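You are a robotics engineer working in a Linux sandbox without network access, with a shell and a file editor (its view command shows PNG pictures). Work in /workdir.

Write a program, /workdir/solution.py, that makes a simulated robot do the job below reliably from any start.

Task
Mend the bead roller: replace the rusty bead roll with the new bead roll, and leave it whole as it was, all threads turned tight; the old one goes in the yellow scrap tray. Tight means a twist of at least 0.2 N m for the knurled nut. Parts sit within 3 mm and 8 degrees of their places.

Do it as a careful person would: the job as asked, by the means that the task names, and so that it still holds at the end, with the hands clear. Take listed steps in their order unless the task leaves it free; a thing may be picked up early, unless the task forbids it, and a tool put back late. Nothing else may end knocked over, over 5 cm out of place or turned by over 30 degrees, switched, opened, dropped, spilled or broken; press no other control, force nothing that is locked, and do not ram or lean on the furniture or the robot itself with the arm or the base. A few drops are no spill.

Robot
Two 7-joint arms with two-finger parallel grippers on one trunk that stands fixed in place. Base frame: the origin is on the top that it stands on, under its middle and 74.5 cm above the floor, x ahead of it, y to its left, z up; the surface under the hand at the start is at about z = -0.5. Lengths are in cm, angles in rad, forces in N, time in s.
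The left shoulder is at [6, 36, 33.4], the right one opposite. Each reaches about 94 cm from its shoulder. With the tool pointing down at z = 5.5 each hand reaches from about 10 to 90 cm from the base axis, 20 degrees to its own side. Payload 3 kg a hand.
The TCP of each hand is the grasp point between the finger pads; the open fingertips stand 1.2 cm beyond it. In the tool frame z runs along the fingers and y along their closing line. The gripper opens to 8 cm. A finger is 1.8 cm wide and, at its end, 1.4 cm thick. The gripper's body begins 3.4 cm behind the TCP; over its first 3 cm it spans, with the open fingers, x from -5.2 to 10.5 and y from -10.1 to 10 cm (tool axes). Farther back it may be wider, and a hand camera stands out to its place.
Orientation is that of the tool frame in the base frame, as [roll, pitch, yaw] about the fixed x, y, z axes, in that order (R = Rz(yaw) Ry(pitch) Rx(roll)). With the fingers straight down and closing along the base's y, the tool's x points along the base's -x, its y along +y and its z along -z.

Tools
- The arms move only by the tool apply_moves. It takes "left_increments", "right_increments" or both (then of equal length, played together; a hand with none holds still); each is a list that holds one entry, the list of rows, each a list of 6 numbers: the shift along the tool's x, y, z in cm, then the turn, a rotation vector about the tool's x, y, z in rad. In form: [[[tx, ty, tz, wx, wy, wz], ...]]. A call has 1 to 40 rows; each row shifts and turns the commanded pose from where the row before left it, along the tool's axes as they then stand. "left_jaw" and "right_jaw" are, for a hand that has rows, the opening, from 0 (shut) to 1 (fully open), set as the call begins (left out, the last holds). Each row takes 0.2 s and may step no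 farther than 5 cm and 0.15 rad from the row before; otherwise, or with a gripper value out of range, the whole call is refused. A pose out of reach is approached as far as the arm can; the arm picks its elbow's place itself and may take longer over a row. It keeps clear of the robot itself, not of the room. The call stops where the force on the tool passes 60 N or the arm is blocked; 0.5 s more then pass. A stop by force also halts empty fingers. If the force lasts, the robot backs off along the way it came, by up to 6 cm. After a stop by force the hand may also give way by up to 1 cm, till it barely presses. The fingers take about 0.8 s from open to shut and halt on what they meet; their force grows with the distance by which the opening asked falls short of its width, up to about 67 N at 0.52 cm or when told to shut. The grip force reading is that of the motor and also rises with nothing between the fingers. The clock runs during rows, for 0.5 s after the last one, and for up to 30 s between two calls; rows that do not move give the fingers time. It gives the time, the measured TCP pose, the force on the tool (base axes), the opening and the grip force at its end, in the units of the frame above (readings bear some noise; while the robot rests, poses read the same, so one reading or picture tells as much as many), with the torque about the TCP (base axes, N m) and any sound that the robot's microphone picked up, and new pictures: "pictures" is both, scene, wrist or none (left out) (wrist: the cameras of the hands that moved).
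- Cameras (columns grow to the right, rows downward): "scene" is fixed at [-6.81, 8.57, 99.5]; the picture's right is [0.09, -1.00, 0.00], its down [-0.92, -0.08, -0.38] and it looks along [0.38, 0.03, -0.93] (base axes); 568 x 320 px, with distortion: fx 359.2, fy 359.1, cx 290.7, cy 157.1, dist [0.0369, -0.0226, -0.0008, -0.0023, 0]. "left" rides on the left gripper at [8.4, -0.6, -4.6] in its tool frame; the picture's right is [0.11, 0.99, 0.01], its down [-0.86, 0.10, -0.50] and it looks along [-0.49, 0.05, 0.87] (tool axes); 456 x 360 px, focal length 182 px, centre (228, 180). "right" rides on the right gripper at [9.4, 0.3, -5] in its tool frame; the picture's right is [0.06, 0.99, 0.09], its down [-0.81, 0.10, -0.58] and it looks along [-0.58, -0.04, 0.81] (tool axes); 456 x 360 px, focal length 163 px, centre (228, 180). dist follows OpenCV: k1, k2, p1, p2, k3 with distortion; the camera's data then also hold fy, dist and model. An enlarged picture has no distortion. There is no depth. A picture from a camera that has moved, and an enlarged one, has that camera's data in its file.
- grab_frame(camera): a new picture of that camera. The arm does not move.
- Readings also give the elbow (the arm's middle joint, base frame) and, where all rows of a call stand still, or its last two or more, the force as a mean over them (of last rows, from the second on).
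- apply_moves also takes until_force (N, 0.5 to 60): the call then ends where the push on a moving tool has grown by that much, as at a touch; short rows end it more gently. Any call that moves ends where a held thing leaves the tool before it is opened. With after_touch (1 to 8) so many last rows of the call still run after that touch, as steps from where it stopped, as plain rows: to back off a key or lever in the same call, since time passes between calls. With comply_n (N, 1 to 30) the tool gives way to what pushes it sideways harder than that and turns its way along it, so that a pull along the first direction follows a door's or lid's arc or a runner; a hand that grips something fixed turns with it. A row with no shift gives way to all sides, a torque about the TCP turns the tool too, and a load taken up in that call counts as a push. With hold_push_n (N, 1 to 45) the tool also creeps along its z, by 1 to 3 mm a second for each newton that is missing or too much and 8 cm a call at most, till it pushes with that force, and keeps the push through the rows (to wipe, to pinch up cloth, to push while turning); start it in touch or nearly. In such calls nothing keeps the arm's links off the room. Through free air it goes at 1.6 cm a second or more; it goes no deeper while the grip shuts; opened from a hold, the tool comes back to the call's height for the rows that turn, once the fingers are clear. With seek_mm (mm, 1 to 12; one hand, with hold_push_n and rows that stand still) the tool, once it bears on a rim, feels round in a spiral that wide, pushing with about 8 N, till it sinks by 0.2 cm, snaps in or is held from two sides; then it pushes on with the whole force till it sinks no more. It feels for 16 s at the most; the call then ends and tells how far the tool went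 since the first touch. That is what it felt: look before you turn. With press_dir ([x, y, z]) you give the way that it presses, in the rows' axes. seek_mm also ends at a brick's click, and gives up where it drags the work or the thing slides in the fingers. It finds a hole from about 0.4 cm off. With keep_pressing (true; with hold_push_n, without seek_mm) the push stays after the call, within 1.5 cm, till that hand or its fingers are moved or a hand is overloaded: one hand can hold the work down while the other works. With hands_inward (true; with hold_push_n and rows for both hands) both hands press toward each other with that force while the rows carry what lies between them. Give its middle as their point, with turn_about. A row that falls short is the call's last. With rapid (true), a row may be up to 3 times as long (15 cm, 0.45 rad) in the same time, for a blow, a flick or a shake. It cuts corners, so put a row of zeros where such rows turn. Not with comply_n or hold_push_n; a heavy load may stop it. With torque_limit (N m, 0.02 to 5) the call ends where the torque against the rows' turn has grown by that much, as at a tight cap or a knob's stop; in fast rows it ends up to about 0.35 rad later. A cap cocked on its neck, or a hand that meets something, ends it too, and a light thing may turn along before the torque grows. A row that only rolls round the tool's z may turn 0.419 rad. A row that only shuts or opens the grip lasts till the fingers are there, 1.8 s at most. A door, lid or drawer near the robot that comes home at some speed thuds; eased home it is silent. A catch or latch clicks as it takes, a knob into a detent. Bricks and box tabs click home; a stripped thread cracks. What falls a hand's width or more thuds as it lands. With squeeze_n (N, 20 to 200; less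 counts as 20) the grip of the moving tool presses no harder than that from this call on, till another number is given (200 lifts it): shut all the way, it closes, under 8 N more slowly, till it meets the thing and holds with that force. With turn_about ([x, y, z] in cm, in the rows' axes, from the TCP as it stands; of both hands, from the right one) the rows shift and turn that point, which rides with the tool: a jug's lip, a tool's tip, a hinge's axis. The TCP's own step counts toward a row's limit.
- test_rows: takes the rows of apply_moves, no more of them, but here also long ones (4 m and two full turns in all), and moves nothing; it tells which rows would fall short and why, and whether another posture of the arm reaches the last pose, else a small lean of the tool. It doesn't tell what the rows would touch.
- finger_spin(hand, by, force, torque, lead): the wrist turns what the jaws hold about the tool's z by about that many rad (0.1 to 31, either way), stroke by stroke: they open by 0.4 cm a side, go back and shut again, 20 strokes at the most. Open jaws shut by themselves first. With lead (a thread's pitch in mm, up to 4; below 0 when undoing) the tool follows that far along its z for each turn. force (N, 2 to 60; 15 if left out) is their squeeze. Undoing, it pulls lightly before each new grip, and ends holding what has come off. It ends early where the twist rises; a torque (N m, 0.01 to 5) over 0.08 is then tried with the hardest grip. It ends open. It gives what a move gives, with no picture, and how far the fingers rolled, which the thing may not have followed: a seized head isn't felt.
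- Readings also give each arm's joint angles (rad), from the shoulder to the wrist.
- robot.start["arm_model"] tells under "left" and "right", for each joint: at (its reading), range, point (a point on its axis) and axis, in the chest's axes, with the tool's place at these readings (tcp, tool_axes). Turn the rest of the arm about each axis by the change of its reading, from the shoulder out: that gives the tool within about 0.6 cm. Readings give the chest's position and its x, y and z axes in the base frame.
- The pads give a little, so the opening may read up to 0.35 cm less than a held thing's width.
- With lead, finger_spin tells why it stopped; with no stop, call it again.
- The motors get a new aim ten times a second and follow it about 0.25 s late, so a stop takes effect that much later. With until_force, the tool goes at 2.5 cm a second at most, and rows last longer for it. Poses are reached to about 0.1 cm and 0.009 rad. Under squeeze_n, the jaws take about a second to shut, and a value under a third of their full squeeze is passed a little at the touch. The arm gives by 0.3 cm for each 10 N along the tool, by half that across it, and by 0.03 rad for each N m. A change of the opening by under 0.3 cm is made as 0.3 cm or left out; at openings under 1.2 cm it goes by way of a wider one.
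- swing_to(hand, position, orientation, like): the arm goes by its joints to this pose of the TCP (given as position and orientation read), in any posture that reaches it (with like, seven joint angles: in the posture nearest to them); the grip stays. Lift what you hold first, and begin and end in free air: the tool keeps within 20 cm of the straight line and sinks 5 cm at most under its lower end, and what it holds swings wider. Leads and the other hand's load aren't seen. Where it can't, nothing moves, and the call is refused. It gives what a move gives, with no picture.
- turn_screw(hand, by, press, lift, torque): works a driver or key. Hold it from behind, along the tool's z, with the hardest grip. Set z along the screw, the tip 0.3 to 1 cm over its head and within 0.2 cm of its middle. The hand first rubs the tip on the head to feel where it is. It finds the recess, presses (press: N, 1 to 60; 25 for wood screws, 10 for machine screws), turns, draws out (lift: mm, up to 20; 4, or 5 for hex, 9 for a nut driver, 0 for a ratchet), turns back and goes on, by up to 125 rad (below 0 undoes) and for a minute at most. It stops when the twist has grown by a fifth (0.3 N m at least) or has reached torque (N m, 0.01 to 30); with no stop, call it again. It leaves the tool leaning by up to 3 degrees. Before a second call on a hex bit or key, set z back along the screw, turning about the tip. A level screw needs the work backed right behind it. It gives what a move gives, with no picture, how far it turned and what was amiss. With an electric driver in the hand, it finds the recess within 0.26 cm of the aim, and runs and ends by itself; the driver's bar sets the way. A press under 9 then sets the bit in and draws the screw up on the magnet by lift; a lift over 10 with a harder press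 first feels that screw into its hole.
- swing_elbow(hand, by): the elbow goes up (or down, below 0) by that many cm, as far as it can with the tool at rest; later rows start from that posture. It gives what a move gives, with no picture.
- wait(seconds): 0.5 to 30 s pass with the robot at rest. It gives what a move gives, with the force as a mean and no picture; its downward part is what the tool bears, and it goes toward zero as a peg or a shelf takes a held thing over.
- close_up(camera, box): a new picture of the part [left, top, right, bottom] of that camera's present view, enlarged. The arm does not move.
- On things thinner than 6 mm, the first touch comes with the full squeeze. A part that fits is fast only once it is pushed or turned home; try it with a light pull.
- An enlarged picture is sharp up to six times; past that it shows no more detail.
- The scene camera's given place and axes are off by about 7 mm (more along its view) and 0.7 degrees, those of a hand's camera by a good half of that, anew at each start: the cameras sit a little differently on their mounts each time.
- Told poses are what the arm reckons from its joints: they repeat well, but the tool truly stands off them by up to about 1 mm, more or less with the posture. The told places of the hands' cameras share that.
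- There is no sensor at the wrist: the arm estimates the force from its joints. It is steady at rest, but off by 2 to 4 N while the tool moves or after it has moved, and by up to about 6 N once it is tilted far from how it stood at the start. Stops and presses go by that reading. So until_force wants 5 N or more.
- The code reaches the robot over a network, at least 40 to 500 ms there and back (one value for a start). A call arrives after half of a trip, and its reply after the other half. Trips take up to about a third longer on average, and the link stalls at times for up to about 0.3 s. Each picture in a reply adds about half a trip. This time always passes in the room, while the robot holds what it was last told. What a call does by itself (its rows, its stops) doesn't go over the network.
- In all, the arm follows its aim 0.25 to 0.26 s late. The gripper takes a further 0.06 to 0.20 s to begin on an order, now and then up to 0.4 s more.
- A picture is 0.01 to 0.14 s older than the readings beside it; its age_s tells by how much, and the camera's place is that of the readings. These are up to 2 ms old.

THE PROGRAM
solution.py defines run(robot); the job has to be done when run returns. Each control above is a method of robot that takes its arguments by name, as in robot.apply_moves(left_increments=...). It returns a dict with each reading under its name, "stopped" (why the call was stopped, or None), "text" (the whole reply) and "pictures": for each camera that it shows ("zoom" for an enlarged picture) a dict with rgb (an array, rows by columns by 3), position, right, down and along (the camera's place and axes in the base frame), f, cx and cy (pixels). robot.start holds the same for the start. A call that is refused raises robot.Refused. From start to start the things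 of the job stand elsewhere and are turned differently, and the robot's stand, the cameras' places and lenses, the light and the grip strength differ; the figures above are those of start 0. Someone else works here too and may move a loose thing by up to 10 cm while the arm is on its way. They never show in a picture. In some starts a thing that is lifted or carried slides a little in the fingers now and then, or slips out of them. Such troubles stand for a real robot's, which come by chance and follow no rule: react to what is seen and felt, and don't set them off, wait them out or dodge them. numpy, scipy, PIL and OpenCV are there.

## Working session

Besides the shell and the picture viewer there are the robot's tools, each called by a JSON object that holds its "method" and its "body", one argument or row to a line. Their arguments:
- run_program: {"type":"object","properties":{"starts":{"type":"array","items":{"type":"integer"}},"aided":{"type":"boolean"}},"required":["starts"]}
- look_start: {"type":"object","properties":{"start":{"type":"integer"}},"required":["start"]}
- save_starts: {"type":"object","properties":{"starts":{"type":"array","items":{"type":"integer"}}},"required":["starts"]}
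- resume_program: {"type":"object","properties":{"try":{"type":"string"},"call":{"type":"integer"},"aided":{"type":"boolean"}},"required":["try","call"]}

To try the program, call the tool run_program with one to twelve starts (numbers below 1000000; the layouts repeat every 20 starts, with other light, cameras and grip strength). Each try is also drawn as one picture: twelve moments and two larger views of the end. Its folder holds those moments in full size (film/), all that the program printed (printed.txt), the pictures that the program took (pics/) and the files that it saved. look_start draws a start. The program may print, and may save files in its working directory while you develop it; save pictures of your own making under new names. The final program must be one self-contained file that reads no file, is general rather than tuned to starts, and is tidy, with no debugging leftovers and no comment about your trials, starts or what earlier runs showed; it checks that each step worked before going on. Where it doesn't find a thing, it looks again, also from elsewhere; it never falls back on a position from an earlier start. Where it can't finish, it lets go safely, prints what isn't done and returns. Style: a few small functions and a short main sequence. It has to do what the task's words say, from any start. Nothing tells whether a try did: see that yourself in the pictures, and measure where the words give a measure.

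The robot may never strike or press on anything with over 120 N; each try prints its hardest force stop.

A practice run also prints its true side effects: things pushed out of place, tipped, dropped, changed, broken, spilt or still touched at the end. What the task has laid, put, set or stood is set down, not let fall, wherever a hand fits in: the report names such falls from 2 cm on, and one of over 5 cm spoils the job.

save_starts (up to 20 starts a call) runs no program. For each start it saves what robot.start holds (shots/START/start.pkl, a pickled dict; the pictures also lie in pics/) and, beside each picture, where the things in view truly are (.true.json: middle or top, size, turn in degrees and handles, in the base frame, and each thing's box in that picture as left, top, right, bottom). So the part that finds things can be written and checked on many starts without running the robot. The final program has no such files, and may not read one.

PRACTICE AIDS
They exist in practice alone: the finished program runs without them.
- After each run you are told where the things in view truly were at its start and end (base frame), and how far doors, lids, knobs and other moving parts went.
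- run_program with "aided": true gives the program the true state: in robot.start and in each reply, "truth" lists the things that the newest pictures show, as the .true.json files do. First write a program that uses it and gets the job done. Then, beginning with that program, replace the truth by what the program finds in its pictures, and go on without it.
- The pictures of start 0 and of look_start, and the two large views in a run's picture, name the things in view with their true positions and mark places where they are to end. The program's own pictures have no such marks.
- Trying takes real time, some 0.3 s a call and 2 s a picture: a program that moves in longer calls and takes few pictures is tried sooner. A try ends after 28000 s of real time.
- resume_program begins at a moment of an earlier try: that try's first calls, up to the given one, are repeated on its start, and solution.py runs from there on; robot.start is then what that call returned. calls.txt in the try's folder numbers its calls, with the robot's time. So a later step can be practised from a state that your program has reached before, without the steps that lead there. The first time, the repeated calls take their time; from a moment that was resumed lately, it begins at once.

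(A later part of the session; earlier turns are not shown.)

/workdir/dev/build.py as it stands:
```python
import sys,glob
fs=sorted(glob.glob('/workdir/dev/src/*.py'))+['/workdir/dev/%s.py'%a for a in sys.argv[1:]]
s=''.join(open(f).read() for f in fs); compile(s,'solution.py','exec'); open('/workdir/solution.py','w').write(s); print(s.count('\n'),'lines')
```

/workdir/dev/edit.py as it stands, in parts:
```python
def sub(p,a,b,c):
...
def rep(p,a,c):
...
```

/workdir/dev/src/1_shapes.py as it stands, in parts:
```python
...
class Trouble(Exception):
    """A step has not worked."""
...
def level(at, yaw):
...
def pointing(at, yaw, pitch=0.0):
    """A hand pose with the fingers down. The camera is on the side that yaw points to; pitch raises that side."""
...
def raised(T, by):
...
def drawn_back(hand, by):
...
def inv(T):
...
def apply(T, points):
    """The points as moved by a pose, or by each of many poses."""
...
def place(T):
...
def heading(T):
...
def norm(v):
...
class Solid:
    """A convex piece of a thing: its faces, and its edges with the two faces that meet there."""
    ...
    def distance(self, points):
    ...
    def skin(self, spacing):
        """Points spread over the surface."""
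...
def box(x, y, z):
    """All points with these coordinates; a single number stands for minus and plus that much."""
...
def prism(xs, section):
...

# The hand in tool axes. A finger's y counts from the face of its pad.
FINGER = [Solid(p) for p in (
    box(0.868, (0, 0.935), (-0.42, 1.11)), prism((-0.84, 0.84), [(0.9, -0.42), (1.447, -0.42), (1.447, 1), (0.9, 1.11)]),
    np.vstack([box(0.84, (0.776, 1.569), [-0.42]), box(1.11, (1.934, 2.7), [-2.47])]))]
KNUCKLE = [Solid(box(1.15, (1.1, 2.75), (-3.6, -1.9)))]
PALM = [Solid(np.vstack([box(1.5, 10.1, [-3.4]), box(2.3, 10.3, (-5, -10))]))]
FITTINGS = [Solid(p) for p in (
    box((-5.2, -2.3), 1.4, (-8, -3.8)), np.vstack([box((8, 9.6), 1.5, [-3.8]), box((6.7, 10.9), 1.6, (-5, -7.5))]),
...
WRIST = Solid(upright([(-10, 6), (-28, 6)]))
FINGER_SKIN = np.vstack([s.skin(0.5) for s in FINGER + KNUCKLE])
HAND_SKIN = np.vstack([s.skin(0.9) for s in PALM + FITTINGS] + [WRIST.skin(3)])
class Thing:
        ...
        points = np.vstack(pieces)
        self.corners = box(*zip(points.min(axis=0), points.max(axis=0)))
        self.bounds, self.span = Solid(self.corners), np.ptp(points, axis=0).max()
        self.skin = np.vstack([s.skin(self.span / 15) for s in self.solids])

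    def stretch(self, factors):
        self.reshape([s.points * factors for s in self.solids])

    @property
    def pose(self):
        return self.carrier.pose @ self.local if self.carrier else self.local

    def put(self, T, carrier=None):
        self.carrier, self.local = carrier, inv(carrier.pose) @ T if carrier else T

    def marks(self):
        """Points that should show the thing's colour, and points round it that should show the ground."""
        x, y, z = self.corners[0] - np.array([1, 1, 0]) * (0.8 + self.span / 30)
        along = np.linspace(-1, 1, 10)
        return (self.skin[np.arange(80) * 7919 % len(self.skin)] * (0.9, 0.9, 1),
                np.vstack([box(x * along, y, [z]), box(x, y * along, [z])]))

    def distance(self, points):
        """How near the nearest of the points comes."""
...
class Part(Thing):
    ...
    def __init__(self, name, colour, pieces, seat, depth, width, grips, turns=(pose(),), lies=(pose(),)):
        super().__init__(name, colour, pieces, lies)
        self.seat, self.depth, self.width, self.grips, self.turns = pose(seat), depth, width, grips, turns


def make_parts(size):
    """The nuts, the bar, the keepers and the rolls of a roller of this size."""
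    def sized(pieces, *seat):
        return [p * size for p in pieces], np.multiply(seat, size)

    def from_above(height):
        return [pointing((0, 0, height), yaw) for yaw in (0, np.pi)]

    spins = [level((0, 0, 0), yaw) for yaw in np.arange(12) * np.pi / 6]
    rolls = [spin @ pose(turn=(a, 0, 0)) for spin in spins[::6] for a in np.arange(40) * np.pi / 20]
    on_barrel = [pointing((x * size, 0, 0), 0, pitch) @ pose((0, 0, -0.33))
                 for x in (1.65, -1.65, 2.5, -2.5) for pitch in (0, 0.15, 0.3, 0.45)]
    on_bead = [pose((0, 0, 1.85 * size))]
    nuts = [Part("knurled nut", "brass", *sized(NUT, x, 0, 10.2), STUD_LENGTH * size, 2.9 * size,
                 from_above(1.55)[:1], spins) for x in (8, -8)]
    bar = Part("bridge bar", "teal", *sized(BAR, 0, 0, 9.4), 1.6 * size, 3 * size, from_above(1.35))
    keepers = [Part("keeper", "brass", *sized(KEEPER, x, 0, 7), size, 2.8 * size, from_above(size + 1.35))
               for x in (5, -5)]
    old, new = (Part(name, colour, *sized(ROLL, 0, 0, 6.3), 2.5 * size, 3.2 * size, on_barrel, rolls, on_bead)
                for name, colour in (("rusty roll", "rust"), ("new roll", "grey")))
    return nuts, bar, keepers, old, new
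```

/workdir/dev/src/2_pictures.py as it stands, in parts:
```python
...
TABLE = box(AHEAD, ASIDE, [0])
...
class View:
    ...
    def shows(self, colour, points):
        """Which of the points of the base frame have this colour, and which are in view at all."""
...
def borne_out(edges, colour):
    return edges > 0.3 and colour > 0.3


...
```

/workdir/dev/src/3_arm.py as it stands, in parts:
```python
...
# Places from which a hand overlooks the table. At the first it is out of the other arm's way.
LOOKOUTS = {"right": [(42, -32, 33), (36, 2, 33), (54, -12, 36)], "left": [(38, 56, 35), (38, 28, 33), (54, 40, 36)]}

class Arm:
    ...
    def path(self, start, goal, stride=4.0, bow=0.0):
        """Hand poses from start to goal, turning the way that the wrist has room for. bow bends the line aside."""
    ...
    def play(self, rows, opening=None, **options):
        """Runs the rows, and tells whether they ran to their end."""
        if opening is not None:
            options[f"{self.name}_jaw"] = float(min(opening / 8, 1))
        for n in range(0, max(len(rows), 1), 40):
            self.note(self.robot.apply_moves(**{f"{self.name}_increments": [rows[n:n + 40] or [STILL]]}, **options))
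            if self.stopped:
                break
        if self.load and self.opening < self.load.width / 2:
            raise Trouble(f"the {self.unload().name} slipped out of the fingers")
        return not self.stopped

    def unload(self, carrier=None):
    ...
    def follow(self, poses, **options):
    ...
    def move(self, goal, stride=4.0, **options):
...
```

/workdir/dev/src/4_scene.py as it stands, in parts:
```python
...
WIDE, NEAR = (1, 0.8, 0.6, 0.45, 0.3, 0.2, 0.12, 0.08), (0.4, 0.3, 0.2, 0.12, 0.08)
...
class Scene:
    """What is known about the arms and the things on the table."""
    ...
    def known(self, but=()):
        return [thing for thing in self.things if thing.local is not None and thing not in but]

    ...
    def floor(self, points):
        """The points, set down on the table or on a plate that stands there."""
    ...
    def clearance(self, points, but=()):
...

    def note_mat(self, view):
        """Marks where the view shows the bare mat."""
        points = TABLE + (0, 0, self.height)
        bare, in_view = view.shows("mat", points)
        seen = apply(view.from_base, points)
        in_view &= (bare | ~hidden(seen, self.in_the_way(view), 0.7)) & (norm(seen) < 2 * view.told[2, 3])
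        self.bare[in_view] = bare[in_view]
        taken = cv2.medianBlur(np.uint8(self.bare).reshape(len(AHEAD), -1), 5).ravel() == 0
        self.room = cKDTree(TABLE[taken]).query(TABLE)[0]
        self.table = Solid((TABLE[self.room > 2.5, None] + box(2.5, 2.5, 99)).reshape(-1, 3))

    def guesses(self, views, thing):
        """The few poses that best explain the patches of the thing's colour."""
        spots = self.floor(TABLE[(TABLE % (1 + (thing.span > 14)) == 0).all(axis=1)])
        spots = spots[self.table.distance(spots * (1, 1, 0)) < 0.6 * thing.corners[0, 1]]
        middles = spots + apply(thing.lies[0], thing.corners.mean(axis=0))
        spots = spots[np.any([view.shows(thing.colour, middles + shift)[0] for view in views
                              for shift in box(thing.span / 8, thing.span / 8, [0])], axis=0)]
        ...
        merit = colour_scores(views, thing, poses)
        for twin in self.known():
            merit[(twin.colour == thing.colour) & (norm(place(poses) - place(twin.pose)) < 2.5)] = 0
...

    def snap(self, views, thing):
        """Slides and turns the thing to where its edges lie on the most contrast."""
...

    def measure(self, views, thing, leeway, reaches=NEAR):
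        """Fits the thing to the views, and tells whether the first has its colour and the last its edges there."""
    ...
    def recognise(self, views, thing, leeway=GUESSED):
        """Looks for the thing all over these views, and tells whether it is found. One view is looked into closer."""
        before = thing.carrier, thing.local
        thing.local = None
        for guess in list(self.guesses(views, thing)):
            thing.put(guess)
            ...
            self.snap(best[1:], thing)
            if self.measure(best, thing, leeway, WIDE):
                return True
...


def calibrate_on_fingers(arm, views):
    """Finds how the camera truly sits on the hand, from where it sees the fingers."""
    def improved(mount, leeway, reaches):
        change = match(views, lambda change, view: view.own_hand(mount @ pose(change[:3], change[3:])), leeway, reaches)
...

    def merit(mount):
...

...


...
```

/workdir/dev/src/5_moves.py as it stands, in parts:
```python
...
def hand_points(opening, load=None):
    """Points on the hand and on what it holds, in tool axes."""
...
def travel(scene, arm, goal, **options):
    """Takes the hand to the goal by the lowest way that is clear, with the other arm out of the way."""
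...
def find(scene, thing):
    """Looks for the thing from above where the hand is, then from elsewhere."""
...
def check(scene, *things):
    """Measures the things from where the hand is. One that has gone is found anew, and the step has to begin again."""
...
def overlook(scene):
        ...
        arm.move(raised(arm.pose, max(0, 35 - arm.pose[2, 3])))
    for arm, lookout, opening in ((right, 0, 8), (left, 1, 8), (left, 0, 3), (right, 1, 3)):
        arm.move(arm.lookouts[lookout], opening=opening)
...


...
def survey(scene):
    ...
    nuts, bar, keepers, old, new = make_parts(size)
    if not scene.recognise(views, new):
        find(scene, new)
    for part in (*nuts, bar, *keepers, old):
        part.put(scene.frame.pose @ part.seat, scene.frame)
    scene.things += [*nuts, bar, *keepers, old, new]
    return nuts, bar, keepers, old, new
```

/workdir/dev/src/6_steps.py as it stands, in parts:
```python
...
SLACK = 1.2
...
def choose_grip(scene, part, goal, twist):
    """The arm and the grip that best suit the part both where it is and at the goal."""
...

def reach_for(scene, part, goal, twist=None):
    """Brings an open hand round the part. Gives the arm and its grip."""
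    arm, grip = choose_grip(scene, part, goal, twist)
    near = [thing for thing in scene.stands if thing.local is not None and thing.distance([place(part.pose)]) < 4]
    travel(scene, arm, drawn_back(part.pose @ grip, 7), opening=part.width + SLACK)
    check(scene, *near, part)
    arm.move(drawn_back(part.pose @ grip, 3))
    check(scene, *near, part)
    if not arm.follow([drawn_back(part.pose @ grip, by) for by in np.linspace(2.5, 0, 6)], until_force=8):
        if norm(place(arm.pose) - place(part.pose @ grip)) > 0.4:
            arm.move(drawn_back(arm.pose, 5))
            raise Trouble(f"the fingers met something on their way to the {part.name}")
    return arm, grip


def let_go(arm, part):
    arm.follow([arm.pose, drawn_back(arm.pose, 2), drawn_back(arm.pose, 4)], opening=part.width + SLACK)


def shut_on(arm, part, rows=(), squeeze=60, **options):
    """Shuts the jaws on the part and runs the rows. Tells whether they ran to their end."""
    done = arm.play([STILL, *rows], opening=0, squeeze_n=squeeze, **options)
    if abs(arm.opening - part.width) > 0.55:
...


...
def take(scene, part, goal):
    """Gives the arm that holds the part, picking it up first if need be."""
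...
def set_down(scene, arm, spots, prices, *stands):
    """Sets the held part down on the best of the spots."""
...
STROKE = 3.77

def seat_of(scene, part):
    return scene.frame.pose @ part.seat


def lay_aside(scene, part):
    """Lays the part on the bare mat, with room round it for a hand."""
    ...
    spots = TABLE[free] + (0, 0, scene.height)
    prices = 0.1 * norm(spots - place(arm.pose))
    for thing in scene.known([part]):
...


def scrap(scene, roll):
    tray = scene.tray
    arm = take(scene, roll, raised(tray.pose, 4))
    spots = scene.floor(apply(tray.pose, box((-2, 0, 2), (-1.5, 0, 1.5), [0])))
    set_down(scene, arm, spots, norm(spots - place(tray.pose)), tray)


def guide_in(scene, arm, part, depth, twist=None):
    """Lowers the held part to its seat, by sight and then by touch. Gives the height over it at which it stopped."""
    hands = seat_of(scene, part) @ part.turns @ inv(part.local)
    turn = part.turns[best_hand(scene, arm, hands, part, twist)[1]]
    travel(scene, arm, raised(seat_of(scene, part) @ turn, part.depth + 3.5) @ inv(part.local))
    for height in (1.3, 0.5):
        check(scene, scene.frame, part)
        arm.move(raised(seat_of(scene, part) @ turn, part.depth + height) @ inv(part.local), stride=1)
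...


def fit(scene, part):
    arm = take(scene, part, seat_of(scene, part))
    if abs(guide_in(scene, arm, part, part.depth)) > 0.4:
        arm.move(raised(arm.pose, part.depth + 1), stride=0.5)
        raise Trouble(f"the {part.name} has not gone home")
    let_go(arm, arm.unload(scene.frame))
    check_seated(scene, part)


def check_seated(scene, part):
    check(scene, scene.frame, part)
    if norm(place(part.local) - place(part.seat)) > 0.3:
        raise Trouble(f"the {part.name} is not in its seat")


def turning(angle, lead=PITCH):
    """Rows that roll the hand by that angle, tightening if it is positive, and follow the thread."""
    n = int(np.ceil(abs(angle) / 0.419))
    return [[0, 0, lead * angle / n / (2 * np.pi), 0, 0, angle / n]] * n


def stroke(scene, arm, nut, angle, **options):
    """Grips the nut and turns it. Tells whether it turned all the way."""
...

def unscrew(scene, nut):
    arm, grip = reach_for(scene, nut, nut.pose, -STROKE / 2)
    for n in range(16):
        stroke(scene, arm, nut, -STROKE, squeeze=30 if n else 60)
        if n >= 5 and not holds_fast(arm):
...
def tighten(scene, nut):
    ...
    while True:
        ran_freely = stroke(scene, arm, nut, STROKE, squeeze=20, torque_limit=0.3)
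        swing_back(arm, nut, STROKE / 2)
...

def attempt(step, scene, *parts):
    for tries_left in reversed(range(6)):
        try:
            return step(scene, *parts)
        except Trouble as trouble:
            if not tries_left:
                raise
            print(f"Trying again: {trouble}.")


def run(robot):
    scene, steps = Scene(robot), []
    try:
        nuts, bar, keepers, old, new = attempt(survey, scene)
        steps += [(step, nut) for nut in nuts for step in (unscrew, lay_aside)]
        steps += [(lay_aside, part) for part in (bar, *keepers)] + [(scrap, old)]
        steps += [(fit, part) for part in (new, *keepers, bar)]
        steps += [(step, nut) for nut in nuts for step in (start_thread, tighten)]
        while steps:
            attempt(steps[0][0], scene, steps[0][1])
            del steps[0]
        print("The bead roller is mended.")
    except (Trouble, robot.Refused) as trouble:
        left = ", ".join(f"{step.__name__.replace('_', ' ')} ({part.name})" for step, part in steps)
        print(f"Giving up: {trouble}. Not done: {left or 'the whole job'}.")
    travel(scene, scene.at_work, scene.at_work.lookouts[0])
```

{"method": "resume_program", "body": {
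  "try": "014_start2",
  "call": 228
}}

```text
start 2: the program ran to its end; ended at 398 s after 18 calls; force stops 3, the hardest at 110 N; side effects: br frame is still touched; br block1 is still touched; picture: runs/015_start2/film.png
truly, at the start (base frame, cm): bead roller frame middle [21.3, 1.1, 5.2], turned -82.0 degrees; new bead roll middle [23.5, 33.4, 2.8], turned -167.0 degrees; bridge bar middle [21.3, 1.1, 9.3], turned -82.0 degrees; knurled nut middle [20.2, 8.6, 10.5], turned 79.0 degrees; knurled nut middle [22.4, -6.5, 10.4], turned 39.0 degrees; rusty bead roll middle [21.3, 1.1, 6.0], turned -82.0 degrees; yellow scrap tray top [28.1, -27.1, 0.3], turned -112.0 degrees; bead roller leaflet middle [51.5, 12.4, 13.2], turned -85.0 degrees; scrap tray middle [28.1, -27.1, 1.4], turned -112.0 degrees
truly, at the end (base frame, cm): bead roller frame middle [21.3, 1.1, 5.2], turned -82.0 degrees; new bead roll middle [21.4, 1.0, 5.9], turned 98.0 degrees; bridge bar middle [54.0, -39.0, 0.3], turned -150.0 degrees; bearing keeper middle [20.6, 5.8, 7.7], turned -82.0 degrees; bearing keeper middle [22.0, -3.6, 7.9], turned -82.0 degrees; knurled nut middle [45.0, -24.1, 0.6], turned -49.0 degrees; scrap tray middle [28.1, -27.1, 1.4], turned -112.0 degrees; bead roller leaflet middle [51.5, 12.4, 13.2], turned -85.0 degrees; shop rag middle [42.6, 83.1, 17.0], its own corners [[37.1, 89.2, 16.2], [43.9, 90.9, 16.3], [54.8, 82.7, 18.8], [39.5, 70.7, 16.4]], 53% lying open; roll rest middle [22.7, 34.3, 1.7], turned -81.0 degrees; orange t-shirt middle [9.1, 71.2, 4.1], its own corners (two of the hem, then the upper outer ends) [[-1.8, 70.3, 0.7], [10.7, 72.6, 0.1], [0.4, 60.1, 1.0], [0.8, 77.3, 0.1]], the middle of its top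 edge [21.1, 70.3, 0.5], 13% lying open
[22.06, -3.57, 10.12] [-0.387, -0.349, 1.691, 2.78, 0.82, 0.471, -1.171]
[22.   -3.6   8.83] [-0.4  0.2 -1.6] [ 0.14 -0.01  0.07] 2.6 stopped in row 9 (right hand): the force on the tool passed its limit at 73 N (the readings are from after the
clock: 375.8
left_position: [38.27, 55.96, 35.1]
left_orientation: [-3.14, -0.304, 3.138]
left_ft_force: [-0.9, -0.7, 2.6]
left_moment: [0.25, -0.09, 0.39]
left_gripper_width: 4.26
left_grasp_force: 0.1
left_joint angles: [0.101, -0.421, -0.524, 2.356, -0.311, 1.457, -0.274]
left_elbow: [0.11, 40.7, 65.21]
right_position: [22.0, -3.6, 8.83]
right_orientation: [3.141, -0.015, -1.427]
right_ft_force: [-0.4, 0.2, -1.6]
right_moment: [0.14, -0.01, 0.07]
right_gripper_width: 2.6
right_grasp_force: 66.1
right_joint angles: [-0.525, -0.342, 1.841, 2.772, 0.86, 0.431, -1.201]
right_elbow: [-0.99, -22.8, 62.38]
right joints allow a turn about the tool's z of: [3.491, -2.967]
chest position: [0.0, -0.0, 33.38]
chest axes: [[1.0, 0.0, 0.0], [0.0, 1.0, 0.0002], [0.0, -0.0002, 1.0]]
head pan, tilt: [-0.113, 1.162]
stops so far: 1, the hardest at 73 N
stopped in row 9 (right hand): the force on the to
[22.   -3.51 10.16] [ 0.9 -0.3 -0.9] [ 0.13  0.01 -0.05] 2.6 
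[22.   -3.56  8.85] [ 1.8 -1.1 -0.3] [ 0.14 -0.02 -0.04] 2.6 stopped in row 9 (right hand): the force on the tool passed its limit at 102 N (the readings are from after th
[22.03 -3.53 10.08] [ 0.9 -0.2 -0.6] [ 0.02  0.08 -0.16] 2.6 
[21.99 -3.57  8.81] [ 1.6  0.2 -0.3] [-0.02  0.1   0.12] 2.6 stopped in row 8 (right hand): the force on the tool changed by as much as was asked; the commanded pose now l
[22.01 -3.58 10.14] [ 1.7 -0.2 -1.1] [-0.07  0.08 -0.21] 2.6 
slow
[22.01 -3.56  9.25] [ 1.1  0.  -1.2] [-0.07  0.03  0.01] 2.6 
[21.99 -3.58  9.19] [ 1.1  0.3 -0.6] [-0.11 -0.02  0.01] 2.6 
[21.99 -3.58  9.18] [ 1.2  0.2 -0.7] [-0.12 -0.01  0.01] 2.6 
[22.   -3.61  9.06] [ 0.9 -0.7 -0.9] [-0.02 -0.01  0.05] 2.6 
[22.   -3.61  9.06] [ 0.9 -0.9 -0.9] [-0.03 -0.02  0.08] 2.6 
[22.03 -3.58  8.94] [ 0.1  0.  -0.3] [-0.11 -0.08  0.05] 2.6 
[22.03 -3.58  8.94] [ 0.3  0.  -0.4] [-0.13 -0.08  0.06] 2.6 
[21.99 -3.59  8.8 ] [-0.4 -1.   0.4] [-0.1  -0.11  0.14] 2.6 
[21.99 -3.59  8.8 ] [ 0.1 -0.8 -0.8] [-0.12 -0.1   0.15] 2.6 
[22.01 -3.61  8.84] [ 0.5  0.4 -0.9] [-0.24  0.03 -0.09] 2.6 stopped in row 3 (right hand): the force on the tool passed its limit at 110 N (the readings are from after th
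```

```bash
cd /workdir && cat > solution.py <<'EOF'
import numpy as np
def run(robot):
    def mv(rows, show=True, **k):
        r = robot.apply_moves(right_increments=[rows], **k)
        if show: print(np.round(r['right_position'],2), np.round(r['right_ft_force'],1), r['right_gripper_width'], (r['stopped'] or '')[:80])
        return r
    z0 = robot.start['right_position'][2]
    mv([[0,0,.3,0,0,0]]*3+[[0,0,.25,0,0,0]])
    mv([[0]*6,[0]*6,[0]*6,[0,0,-.15,0,0,0]], right_jaw=0.48)
    mv([[0]*6], right_jaw=0, squeeze_n=60)
    r = mv([[0,0,-.3,0,0,0]]*2)
    z0 = r['right_position'][2]
    print('gripped higher')
    for k in range(8):
        r = mv([[0,0,.12,0,0,0]]*10, until_force=6)
        mv([[0,0,(r['right_position'][2]-z0)/2,0,0,0]]*2, False)
    r = mv([[0,0,.12,0,0,0]]*10, until_force=6)
    r = mv([[0]*6,[0]*6,[0]*6,[0,0,-.2,0,0,0]], right_jaw=0.42)
    z0 = r['right_position'][2]
    print('empty fingers')
    for k in range(6):
        r = mv([[0,0,.12,0,0,0]]*10, until_force=6)
        mv([[0,0,(r['right_position'][2]-z0)/2,0,0,0]]*2, False)
EOF
```

```text
(no output)
```

{"method": "resume_program", "body": {
  "try": "014_start2",
  "call": 228
}}

```text
start 2: the program ran to its end; ended at 425 s after 34 calls; force stops 2, the hardest at 60 N; side effects: the hand isn't clear of br roll; picture: runs/016_start2/film.png
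truly, at the start (base frame, cm): bead roller frame middle [21.3, 1.1, 5.2], turned -82.0 degrees; new bead roll middle [23.5, 33.4, 2.8], turned -167.0 degrees; bridge bar middle [21.3, 1.1, 9.3], turned -82.0 degrees; knurled nut middle [20.2, 8.6, 10.5], turned 79.0 degrees; knurled nut middle [22.4, -6.5, 10.4], turned 39.0 degrees; rusty bead roll middle [21.3, 1.1, 6.0], turned -82.0 degrees; yellow scrap tray top [28.1, -27.1, 0.3], turned -112.0 degrees; bead roller leaflet middle [51.5, 12.4, 13.2], turned -85.0 degrees; scrap tray middle [28.1, -27.1, 1.4], turned -112.0 degrees
truly, at the end (base frame, cm): bead roller frame middle [21.3, 1.0, 5.2], turned -82.0 degrees; new bead roll middle [21.3, 1.0, 5.9], turned 98.0 degrees; bridge bar middle [54.0, -39.0, 0.3], turned -150.0 degrees; bearing keeper middle [20.6, 5.7, 7.7], turned -81.0 degrees; bearing keeper middle [22.0, -3.7, 7.7], turned -82.0 degrees; knurled nut middle [45.0, -24.1, 0.6], turned -49.0 degrees; scrap tray middle [28.1, -27.1, 1.4], turned -112.0 degrees; bead roller leaflet middle [51.5, 12.4, 13.2], turned -85.0 degrees; shop rag middle [42.6, 83.1, 17.0], its own corners [[37.1, 89.2, 16.2], [43.9, 90.9, 16.3], [54.8, 82.7, 18.8], [39.5, 70.7, 16.4]], 53% lying open; roll rest middle [22.7, 34.3, 1.7], turned -81.0 degrees; orange t-shirt middle [9.1, 71.2, 4.1], its own corners (two of the hem, then the upper outer ends) [[-1.8, 70.3, 0.7], [10.7, 72.6, 0.1], [0.4, 60.1, 1.0], [0.8, 77.3, 0.1]], the middle of its top edge [21.1, 70.3, 0.5], 13% lying open
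[22.02 -3.57  9.  ] [ 0.8 -0.9 -0.4] 2.6 
[22.   -3.56  9.08] [ 0.2 -0.5  0.1] 3.81 
[22.01 -3.56  9.08] [ 0.2 -0.3  0.2] 2.58 
[22.   -3.62  9.73] [ 0.9 -0.4 -0.1] 2.58 
gripped higher
[22.   -3.57  9.08] [0.4 0.3 0.8] 2.58 stopped in row 8 (right hand): the force on the tool changed by as much as was a
[22.01 -3.6   9.08] [ 1.4  0.2 -0.5] 2.58 stopped in row 7 (right hand): the force on the tool passed its limit at 60 N (t
[22.01 -3.6   9.07] [-0.1 -0.1  2. ] 2.58 stopped in row 8 (right hand): the force on the tool changed by as much as was a
[22.   -3.56  9.05] [-0.4 -0.5  0.9] 2.58 stopped in row 8 (right hand): the force on the tool changed by as much as was a
[21.98 -3.57  9.07] [0.7 0.  1. ] 2.58 stopped in row 8 (right hand): the force on the tool changed by as much as was a
[22.02 -3.58  9.05] [0.7 0.9 0.5] 2.58 stopped in row 8 (right hand): the force on the tool changed by as much as was a
[22.01 -3.56  9.06] [ 1.   0.3 -0.1] 2.58 stopped in row 8 (right hand): the force on the tool changed by as much as was a
[22.02 -3.61  9.05] [-0.1  0.7 -0.3] 2.58 stopped in row 7 (right hand): the force on the tool changed by as much as was a
[22.01 -3.57  9.04] [-0.5 -1.6  2. ] 2.58 stopped in row 8 (right hand): the force on the tool changed by as much as was a
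[21.98 -3.6   9.27] [ 1.1 -0.6  0.9] 3.39 
empty fingers
[22.03 -3.56  8.8 ] [ 0.7 -0.1 -0.3] 3.39 stopped in row 6 (right hand): the force on the tool changed by as much as was a
[22.02 -3.54  8.82] [ 0.2 -0.3  0.7] 3.39 stopped in row 6 (right hand): the force on the tool passed its limit at 60 N (t
[22.03 -3.54  8.81] [0.7 0.4 0.4] 3.39 stopped in row 7 (right hand): the force on the tool changed by as much as was a
[22.04 -3.5   8.82] [ 0.3 -0.3 -0.2] 3.39 stopped in row 7 (right hand): the force on the tool changed by as much as was a
[22.05 -3.52  8.81] [0.  0.9 0.3] 3.39 stopped in row 6 (right hand): the force on the tool changed by as much as was a
[22.03 -3.55  8.81] [1.5 0.6 1.9] 3.39 stopped in row 6 (right hand): the force on the tool changed by as much as was a
```

```bash
cd /workdir && grep -h "passed its limit" runs/0*/log.txt runs/0*/printed.txt | grep -o "passed its limit at [0-9]* N" | sort | uniq -c; cat > solution.py <<'EOF'
import numpy as np
def run(robot):
    def mv(rows, show=True, **k):
        r = robot.apply_moves(right_increments=[rows], **k)
        if show: print(np.round(r['right_position'][2],2), np.round(r['right_ft_force'][2],1), r['right_grasp_force'], (r['stopped'] or '')[53:80], end=' | ')
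        return r
    mv([[0,0,.3,0,0,0]]*3+[[0,0,.2,0,0,0]])
    mv([[0]*6,[0]*6,[0]*6,[0,0,-.2,0,0,0]], right_jaw=0.48)
    for sq, step, uf in ((20,.12,40),(20,.12,25),(60,.04,40),(60,.04,25)):
        r = mv([[0]*6], False, right_jaw=0, squeeze_n=sq)
        z0 = r['right_position'][2]
        print('\n', sq, step, uf, z0)
        for k in range(6):
            r = mv([[0,0,(r['right_position'][2]-z0-.35-.02*k)/2,0,0,0]]*2, False)
            r = mv([[0,0,step,0,0,0]]*round(.6/step), until_force=uf)
        r = mv([[0,0,(r['right_position'][2]-z0),0,0,0]], False)
        mv([[0]*6]*2, False, right_jaw=0.48)
EOF
```

```text
      1 passed its limit at 102 N
      1 passed its limit at 104 N
      1 passed its limit at 110 N
      2 passed its limit at 60 N
      1 passed its limit at 64 N
      1 passed its limit at 73 N
```

{"method": "resume_program", "body": {
  "try": "014_start2",
  "call": 228
}}

```text
start 2: the program ran to its end; ended at 480 s after 62 calls; force stops 0; side effects: the hand isn't clear of br roll; picture: runs/017_start2/film.png
truly, at the start (base frame, cm): bead roller frame middle [21.3, 1.1, 5.2], turned -82.0 degrees; new bead roll middle [23.5, 33.4, 2.8], turned -167.0 degrees; bridge bar middle [21.3, 1.1, 9.3], turned -82.0 degrees; knurled nut middle [20.2, 8.6, 10.5], turned 79.0 degrees; knurled nut middle [22.4, -6.5, 10.4], turned 39.0 degrees; rusty bead roll middle [21.3, 1.1, 6.0], turned -82.0 degrees; yellow scrap tray top [28.1, -27.1, 0.3], turned -112.0 degrees; bead roller leaflet middle [51.5, 12.4, 13.2], turned -85.0 degrees; scrap tray middle [28.1, -27.1, 1.4], turned -112.0 degrees
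truly, at the end (base frame, cm): bead roller frame middle [21.3, 1.0, 5.2], turned -82.0 degrees; new bead roll middle [21.3, 1.0, 5.9], turned 98.0 degrees; bridge bar middle [54.0, -39.0, 0.3], turned -150.0 degrees; bearing keeper middle [20.6, 5.7, 7.7], turned -81.0 degrees; bearing keeper middle [22.0, -3.7, 7.7], turned -82.0 degrees; knurled nut middle [45.0, -24.1, 0.6], turned -49.0 degrees; scrap tray middle [28.1, -27.1, 1.4], turned -112.0 degrees; bead roller leaflet middle [51.5, 12.4, 13.2], turned -85.0 degrees; shop rag middle [42.6, 83.1, 17.0], its own corners [[37.1, 89.2, 16.2], [43.9, 90.9, 16.3], [54.8, 82.7, 18.8], [39.5, 70.7, 16.4]], 53% lying open; roll rest middle [22.7, 34.3, 1.7], turned -81.0 degrees; orange t-shirt middle [9.1, 71.2, 4.1], its own corners (two of the hem, then the upper outer ends) [[-1.8, 70.3, 0.7], [10.7, 72.6, 0.1], [0.4, 60.1, 1.0], [0.8, 77.3, 0.1]], the middle of its top edge [21.1, 70.3, 0.5], 13% lying open
9.09 -0.2 66.0  | 9.24 -0.1 0.1  | 
 20 0.12 40 9.23
9.23 9.5 18.0  | 9.22 20.1 18.7  | 9.22 30.5 18.6  | 9.06 33.5 18.8  | 9.04 33.3 19.1  | 9.05 29.9 18.7  | 
 20 0.12 25 9.04
9.04 -0.3 18.3 changed by as much as was a | 9.02 9.3 18.3  | 9.01 19.6 18.1  | 9.0 1.2 18.5 changed by as much as was a | 8.99 3.7 18.8  | 9.0 11.1 17.8  | 
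 60 0.04 40 8.99
8.99 24.2 65.9  | 8.99 22.7 65.9  | 8.98 2.4 65.4  changed by as much as was  | 8.97 10.0 65.7  | 8.97 14.9 65.9  | 8.98 23.2 65.8  | 
 60 0.04 25 8.97
8.97 9.2 66.1  changed by as much as was  | 8.95 9.4 66.0  | 8.95 0.8 66.2  changed by as much as was  | 8.96 6.1 65.2  | 8.95 14.7 66.0  | 8.94 1.9 67.0  changed by as much as was  |
```

```bash
cd /workdir && cat > dev/errs.py <<'EOF'
import re,sys,collections,numpy as np
np.set_printoptions(precision=2,suppress=True,linewidth=200)
for run in sys.argv[1:]:
    d=collections.defaultdict(list); arm='r'
    for l in open(run+'/log.txt'):
        m=re.search(r'\. \w+ ([lr]) ',l)
        if m: arm=m.group(1)
        m=re.search(r'm\d+ (.*?) OK (\S+) +sc \[(.*?)\].*ERR \[(.*?)\]',l)
        if m and float(l.split()[0])>40:
            e=np.array(m.group(4).split(),float)
            if abs(e).max()<0.6: d[arm,m.group(1)[:9],m.group(2)[:1]].append(e)
    print(run, '; '.join('%s %s/%s %.2f'%(*k,np.median(v,axis=0)[2]) for k,v in sorted(d.items())))
EOF
python3 dev/errs.py runs/014_start[0123]; grep -h "rusty" runs/014_start[0123]/log.txt | grep " sc " | cut -c1-120
```

```text
runs/014_start0 r bead roll/- -0.15; r bridge ba/- -0.14; r bridge ba/b -0.08; r bridge ba/r -0.11; r keeper/- -0.10; r keeper/b -0.10; r keeper/r -0.07; r knurled n/- -0.06; r knurled n/b -0.06; r knurled n/r -0.08
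runs/014_start1 l bead roll/- -0.12; l rusty rol/- -0.17; l rusty rol/b -0.12; l rusty rol/l -0.16; l scrap tra/- -0.23; r bead roll/- -0.12; r bridge ba/- -0.16; r bridge ba/b -0.08; r bridge ba/r -0.09; r keeper/- -0.12; r keeper/b -0.09; r keeper/r -0.08; r knurled n/- -0.05; r knurled n/b -0.11; r knurled n/r -0.10; r new roll/- -0.17; r new roll/b -0.02; r new roll/r -0.06; r roll rest/- -0.15
runs/014_start2 l bead roll/- -0.14; l rusty rol/- -0.22; l rusty rol/b 0.04; l rusty rol/l -0.09; l scrap tra/- -0.19; r bead roll/- -0.15; r bridge ba/- -0.15; r bridge ba/b -0.15; r bridge ba/r -0.20; r keeper/- -0.11; r keeper/b -0.09; r keeper/r -0.10; r knurled n/- -0.07; r knurled n/b -0.08; r knurled n/r -0.11; r new roll/- -0.14; r new roll/b -0.07; r new roll/r -0.11; r roll rest/- -0.21
runs/014_start3 l bead roll/- -0.17; l new roll/- -0.08; l new roll/b -0.04; l new roll/l -0.14; l roll rest/- -0.10; r bead roll/- -0.18; r bridge ba/- -0.20; r bridge ba/b -0.17; r bridge ba/r -0.15; r keeper/- -0.15; r keeper/b -0.11; r keeper/r -0.11; r knurled n/- -0.09; r knurled n/b -0.10; r knurled n/r -0.08; r rusty rol/- -0.11; r rusty rol/b -0.04; r rusty rol/r -0.14; r scrap tra/- -0.14
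 316.2 160    m036 rusty roll NO bead  sc [0.8 0.2] d [0. 0. 0.] [0.0, 0.0, 0.0] ERR [ 0.08 -0.11 -0.09] yaw -0 tilt 11/
 316.2 160    m037 rusty roll NO bead  sc [0.79 0.22] d [0. 0. 0.] [0.0, 0.0, 0.0] ERR [ 0.08 -0.11 -0.09] yaw -0 tilt 1
 318.9 163     m038 rusty roll OK - sc [0.48 1.  ] d [-0.3  -0.15  0.03] [-0.0, -0.001, 0.038] ERR [ 0.4   0.36 -3.24] y
 331.2 165    m040 rusty roll OK - sc [0.55 0.5 ] d [ 0.07  0.09 -0.01] [0.0, -0.007, 0.045] ERR [ 0.47  0.44 -3.24] yaw
 332.7 167    m042 rusty roll OK - sc [0.72 0.67] d [ 0.17 -0.27 -0.  ] [-0.0, -0.006, -0.009] ERR [ 0.54  0.37 -3.25] y
 342.3 171    m044 rusty roll OK - sc [0.39 1.  ] d [-0.04 -0.07  0.01] [0.001, -0.006, 0.04] ERR [ 0.2   0.5  -3.24] ya
 343.8 173    m046 rusty roll NO - sc [0.   0.33] d [0. 0. 0.] [-0.0, 0.0, 0.0] ERR [ 0.2   0.5  -3.24] yaw 2 tilt 101/1
 343.8 173    m047 rusty roll NO - sc [0.   0.25] d [0. 0. 0.] [-0.0, 0.0, 0.0] ERR [ 0.2   0.5  -3.24] yaw 2 tilt 101/1
 346.1 176     m048 rusty roll OK - sc [0.62 0.95] d [0.16 0.13 0.01] [0.0, -0.008, 0.068] ERR [-1.35 -0.78 -3.23] yaw -
 359.2 178    m050 rusty roll NO - sc [0.19 0.11] d [0. 0. 0.] [-0.0, 0.0, -0.0] ERR [-1.35 -0.78 -3.23] yaw -1 tilt 101
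 359.2 178    m051 rusty roll NO - sc [0.47 0.23] d [0. 0. 0.] [-0.0, 0.0, -0.0] ERR [-1.35 -0.78 -3.23] yaw -1 tilt 101
 361.4 181     m052 rusty roll OK - sc [0.55 0.96] d [0.14 0.01 0.01] [0.0, -0.021, -0.021] ERR [ 1.14  0.32 -3.25] yaw 
 369.9 183    m054 rusty roll OK - sc [0.54 0.35] d [ 0.19 -0.1   0.  ] [0.0, -0.0, 0.023] ERR [ 1.33  0.22 -3.24] yaw 0
 371.4 185    m057 rusty roll NO - sc [0.08 0.07] d [0. 0. 0.] [-0.0, -0.0, -0.0] ERR [ 0.43  0.92 -3.24] yaw -2 tilt 15
 371.4 185    m058 rusty roll NO - sc [0.14 0.04] d [0. 0. 0.] [-0.0, -0.0, -0.0] ERR [ 0.43  0.92 -3.24] yaw -2 tilt 15
 373.6 188     m059 rusty roll OK - sc [0.43 0.96] d [-0.04 -0.2   0.04] [0.0, -0.016, 0.005] ERR [ 0.77  1.22 -3.23] ya
 299.1 161    m036 rusty roll OK bead  sc [0.85 0.9 ] d [-0.01  0.03  0.  ] [0.0, 0.0, -0.001] ERR [ 0.03  0.05 -0.12] y
 300.5 163    m038 rusty roll OK bead  sc [0.89 0.94] d [-0.    0.01  0.02] [-0.0, 0.0, 0.002] ERR [ 0.02  0.05 -0.12] y
 309.4 168    m040 rusty roll OK left sc [0.89 1.  ] d [-0.05  0.    0.04] [-0.0, -0.008, -0.004] ERR [ 0.12  0.06 -0.16
 315.0 172    m041 rusty roll OK - sc [0.88 0.95] d [0.03 0.15 0.02] [-0.0, 0.06, -0.01] ERR [ 0.07  0.06 -0.17] yaw -0 
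 271.0 153    m036 rusty roll OK bead  sc [0.71 0.95] d [-0.    0.03  0.12] [0.0, -0.0, -0.003] ERR [ 0.02 -0.01  0.03] 
 272.1 155    m038 rusty roll OK bead  sc [0.67 0.94] d [ 0.01  0.   -0.01] [0.0, 0.0, -0.006] ERR [0.06 0.03 0.05] yaw 
 281.2 160    m040 rusty roll OK left sc [0.78 1.  ] d [-0.07  0.    0.13] [-0.0, -0.013, -0.0] ERR [ 0.03 -0.02 -0.09] 
 286.6 164    m041 rusty roll OK - sc [0.8 1. ] d [ 0.08 -0.25 -0.1 ] [0.0, -0.049, 0.001] ERR [ 0.07 -0.12 -0.22] yaw 0
 342.0 176    m036 rusty roll OK bead  sc [0.87 0.79] d [ 0.   -0.03  0.06] [0.0, 0.0, -0.004] ERR [ 0.02 -0.1  -0.05] y
 343.5 178    m038 rusty roll OK bead  sc [0.78 0.73] d [-0.    0.    0.02] [0.0, 0.001, 0.008] ERR [-0.03 -0.09 -0.04] 
 354.0 183    m040 rusty roll OK right sc [0.88 1.  ] d [-0.03 -0.    0.08] [0.0, -0.001, -0.0] ERR [-0.01 -0.01 -0.14] 
 360.1 187    m041 rusty roll OK - sc [0.79 0.91] d [-0.17  0.01  0.02] [0.0, 0.061, 0.01] ERR [ 0.03  0.01 -0.11] yaw -
```

```bash
cd /workdir
cat > /tmp/e1.py <<'EOF'
import sys; sys.path.insert(0,'/workdir/dev')
from edit import *
sub('1_shapes.py','FINGER = [Solid','PALM =','''FINGER = [Solid(p) for p in (
    box(0.868, (0, 0.935), (-0.52, 1.01)),
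    prism((-0.84, 0.84), [(0.9, -0.52), (1.447, -0.52), (1.447, 0.9), (0.9, 1.01)]),
    np.vstack([box(0.84, (0.776, 1.569), [-0.52]), box(1.11, (1.934, 2.7), [-2.57])]))]
KNUCKLE = [Solid(box(1.15, (1.1, 2.75), (-3.6, -2)))]
''')
rep('1_shapes.py','FINGER_SKIN = np.vstack([s.skin(0.5) for s in FINGER + KNUCKLE])',
 'FINGER_SKIN = np.vstack([s.skin(0.5) for s in FINGER + KNUCKLE] + [box((-0.8, 0, 0.8), (0, 0.7, 1.4), [TIP])])')
rep('1_shapes.py',"# The hand in tool axes. A finger's y counts from the face of its pad.\n","# The hand in tool axes. A finger's y counts from the face of its pad.\nTIP = 1.2\n")
rep('1_shapes.py','from_above(1.55)[:1]','from_above(0.35)[:1]')
rep('1_shapes.py','from_above(1.35))','from_above(0.25))')
rep('1_shapes.py','from_above(size + 1.35))','from_above(size + 0.42))')
rep('1_shapes.py','''    def from_above(height):
        return [pointing((0, 0, height), yaw)''','''    def from_above(tip_height):
        return [pointing((0, 0, tip_height + TIP), yaw)''')
rep('1_shapes.py','pose((0, 0, -0.33))','pose((0, 0, -0.28))')
rep('1_shapes.py','''        self.seat, self.depth, self.width, self.grips, self.turns = pose(seat), depth, width, grips, turns
''','''        self.seat, self.depth, self.width, self.grips, self.turns = pose(seat), depth, width, grips, turns
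        self.squeeze = 25 if self.span < 5 else 40
''')
rep('1_shapes.py','''    @property
    def pose(self):
        return self.carrier''','''    @property
    def lost(self):
        return self.local is None or isinstance(self.carrier, Thing) and self.carrier.lost

    @property
    def pose(self):
        return self.carrier''')
rep('2_pictures.py','return edges > 0.3 and colour > 0.3','return edges + 0.45 * colour > 0.75')
rep('3_arm.py','''LOOKOUTS = {"right": [(42, -32, 33), (36, 2, 33), (54, -12, 36)], "left": [(38, 56, 35), (38, 28, 33), (54, 40, 36)]}''',
'''LOOKOUTS = {"right": [(42, -48, 38), (36, 2, 33), (42, -32, 33), (54, -12, 36)],
            "left": [(38, 56, 35), (38, 28, 33), (54, 40, 36)]}''')
rep('5_moves.py','((right, 0, 8),','((right, 2, 8),')
rep('3_arm.py','''            raise Trouble(f"the {self.unload().name} slipped out of the fingers")
''','''            part = self.unload()
            part.local = None
            raise Trouble(f"the {part.name} slipped out of the fingers")
''')
rep('4_scene.py','if thing.local is not None and thing not in but]','if not thing.lost and thing not in but]')
sub('4_scene.py','        for twin in self.known():','    def snap(','''        for other in self.known():
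            if isinstance(thing, Part):
                middles = apply(inv(other.pose) @ poses, [thing.corners.mean(axis=0)])[:, 0]
                merit[np.any([solid.distance(middles) < 0 for solid in other.solids], axis=0)] = 0
        if isinstance(thing, Part) and np.mean(views[0].shows(thing.colour, apply(self.seat(thing), thing.skin))[0]) > 0.3:
            yield self.seat(thing)
        for _ in range(4):
            if merit.max(initial=0) > 0.2:
                best = poses[merit.argmax()]
                merit[norm(place(poses) - place(best)) < 2.5] = 0
                yield best

''')
sub('4_scene.py','            if self.measure(best, thing, leeway, WIDE):','\n\ndef calibrate_on_fingers','''            if self.measure(best, thing, leeway, WIDE) and self.has_room(thing):
                if before is not None and np.cos(heading(thing.pose) - heading(before)) < 0:
                    thing.put(thing.pose @ level((0, 0, 0), np.pi))
                return True
        thing.local = before
        return False
''')
rep('4_scene.py','''        before = thing.carrier, thing.local
        thing.local = None
''','''        before = None if isinstance(thing, Part) else thing.local
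        thing.carrier = thing.local = None
''')
rep('4_scene.py','''    def note_mat(self''','''    def has_room(self, thing):
        return not isinstance(thing, Part) or self.clearance(apply(thing.pose, thing.skin), [thing]) > -0.5

    def seat(self, part):
        return self.frame.pose @ part.seat

    def seated(self, part, within=0.3):
        return norm(place(part.pose) - place(self.seat(part))) < within

    def note_mat(self''')
rep('5_moves.py','''    if not scene.recognise(views, new):
        find(scene, new)
    for part in (*nuts, bar, *keepers, old):
        part.put(scene.frame.pose @ part.seat, scene.frame)
    scene.things += [*nuts, bar, *keepers, old, new]
''','''    for part in (*nuts, bar, *keepers, old):
        part.put(scene.seat(part), scene.frame)
    scene.things[5:] = *nuts, bar, *keepers, old, new
    if not scene.recognise(views, new):
        find(scene, new)
''')
p='/workdir/dev/src/6_steps.py'; s=open(p).read()
s=s.replace('''def seat_of(scene, part):
    return scene.frame.pose @ part.seat


''','').replace('seat_of(scene, ','scene.seat('); open(p,'w').write(s)
sub('6_steps.py','def reach_for(','def let_go(','''def reach_for(scene, part, goal, twist=None):
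    """Brings an open hand round the part. Gives the arm and its grip."""
    arm, grip = choose_grip(scene, part, goal, twist)
    if scene.clearance(apply(part.pose @ grip, hand_points(part.width + SLACK)), [part]) < -0.2:
        raise Trouble(f"there is no room for the hand at the {part.name}")
    near = [thing for thing in scene.stands if not thing.lost and thing.distance([place(part.pose)]) < 4]
    travel(scene, arm, drawn_back(part.pose @ grip, 7), opening=part.width + SLACK)
    for way in ((6, 5, 4, 3), (2.4, 1.8, 1.3, 0.9, 0.55, 0.3, 0.12, 0)):
        check(scene, *near, part)
        hands = [drawn_back(part.pose @ grip, by) for by in way]
        if not arm.follow(arm.path(arm.pose, hands[0]) + hands[1:], until_force=9):
            if norm(place(arm.pose) - place(hands[-1])) > 0.4:
                arm.move(drawn_back(arm.pose, 5))
                raise Trouble(f"the hand met something on its way to the {part.name}")
    return arm, grip


''')
rep('6_steps.py','def shut_on(arm, part, rows=(), squeeze=60, **options):','def shut_on(arm, part, rows=(), squeeze=None, **options):')
rep('6_steps.py','squeeze_n=squeeze, **options)','squeeze_n=squeeze or part.squeeze, **options)')
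rep('6_steps.py','''    arm = take(scene, part, scene.seat(part))
    free = (TABLE''','''    if not part.carrier and scene.frame.distance(apply(part.pose, part.skin)) > 1:
        return
    arm = take(scene, part, scene.seat(part))
    free = (TABLE''')
rep('6_steps.py','prices = 0.1 * norm(spots - place(arm.pose))','prices = 0.1 * norm(spots - place(arm.pose)) + 0.5 * (scene.table.distance(spots) + 8).clip(0)')
sub('6_steps.py','def scrap(','def guide_in(','''def scrap(scene, roll):
    def in_tray():
        return not roll.carrier and tray.bounds.distance(apply(inv(tray.pose) @ roll.pose, box(5, [0], [0]))).max() < 0.2

    tray = scene.tray
    if not in_tray():
        arm = take(scene, roll, raised(tray.pose, 4))
        spots = scene.floor(apply(tray.pose, box((-2, 0, 2), (-1.5, 0, 1.5), [0])))
        set_down(scene, arm, spots, norm(spots - place(tray.pose)), tray)
    if not in_tray():
        raise Trouble("the rusty roll does not lie in the tray")


''')
sub('6_steps.py','def fit(','def turning(','''def fit(scene, part):
    if isinstance(part.carrier, Arm) or not scene.seated(part):
        arm = take(scene, part, scene.seat(part))
        if abs(guide_in(scene, arm, part, part.depth)) > 0.4:
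            arm.move(raised(arm.pose, part.depth + 1), stride=0.5)
            raise Trouble(f"the {part.name} has not gone home")
        let_go(arm, arm.unload())
    check_seated(scene, part)


def check_seated(scene, part):
    part.put(part.pose, scene.frame)
    check(scene, scene.frame, part)
    if not scene.seated(part):
        raise Trouble(f"the {part.name} is not in its seat")


''')
rep('6_steps.py','def stroke(scene, arm, nut','def stroke(arm, nut')
rep('6_steps.py','stroke(scene, arm, nut, -STROKE, squeeze=30 if n else 60)','stroke(arm, nut, -STROKE, squeeze=nut.squeeze if n else 60, torque_limit=1.2)')
rep('6_steps.py','stroke(scene, arm, nut, STROKE,','stroke(arm, nut, STROKE,')
rep('6_steps.py','''def unscrew(scene, nut):
''','''def unscrew(scene, nut):
    if not scene.seated(nut, 1.5):
        return
''')
sub('6_steps.py','def attempt(',None,'''def attempt(step, scene, *parts):
    """Does a step, and begins it anew from what is then seen if it goes wrong."""
    for tries_left in reversed(range(6)):
        try:
            for part in parts:
                if part.lost:
                    find(scene, part)
            return step(scene, *parts)
        except Trouble as trouble:
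            if not tries_left:
                raise
            print(f"Trying again: {trouble}.")


def withdraw(scene):
    """Sets down what a hand may still hold, and takes it clear of the work."""
    arm = scene.at_work
    if arm.load:
        lay_aside(scene, arm.load)
    travel(scene, arm, arm.lookouts[0])


def mend(scene, steps):
    """Lists the steps, and strikes each off when it is done."""
    nuts, bar, keepers, old, new = attempt(survey, scene)
    steps += [(step, nut) for nut in nuts for step in (unscrew, lay_aside)]
    steps += [(lay_aside, part) for part in (bar, *keepers)] + [(scrap, old)]
    steps += [(fit, part) for part in (new, *keepers, bar)]
    steps += [(step, nut) for nut in nuts for step in (start_thread, tighten)]
    while steps:
        attempt(steps[0][0], scene, steps[0][1])
        del steps[0]


def run(robot):
    scene, steps = Scene(robot), []
    try:
        mend(scene, steps)
        print("The bead roller is mended.")
    except (Trouble, robot.Refused) as trouble:
        left = ", ".join(f"{step.__name__.replace('_', ' ')} ({part.name})" for step, part in steps)
        print(f"Giving up: {trouble}. Not done: {left or 'the whole job'}.")
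    try:
        attempt(withdraw, scene)
    except (Trouble, robot.Refused) as trouble:
        print(f"The hands are not clear: {trouble}.")
''')
EOF
python3 /tmp/e1.py && python3 dev/build.py debug && python3 -m pyflakes solution.py 2>/dev/null | head; nproc
```

```text
1242 lines
2
```

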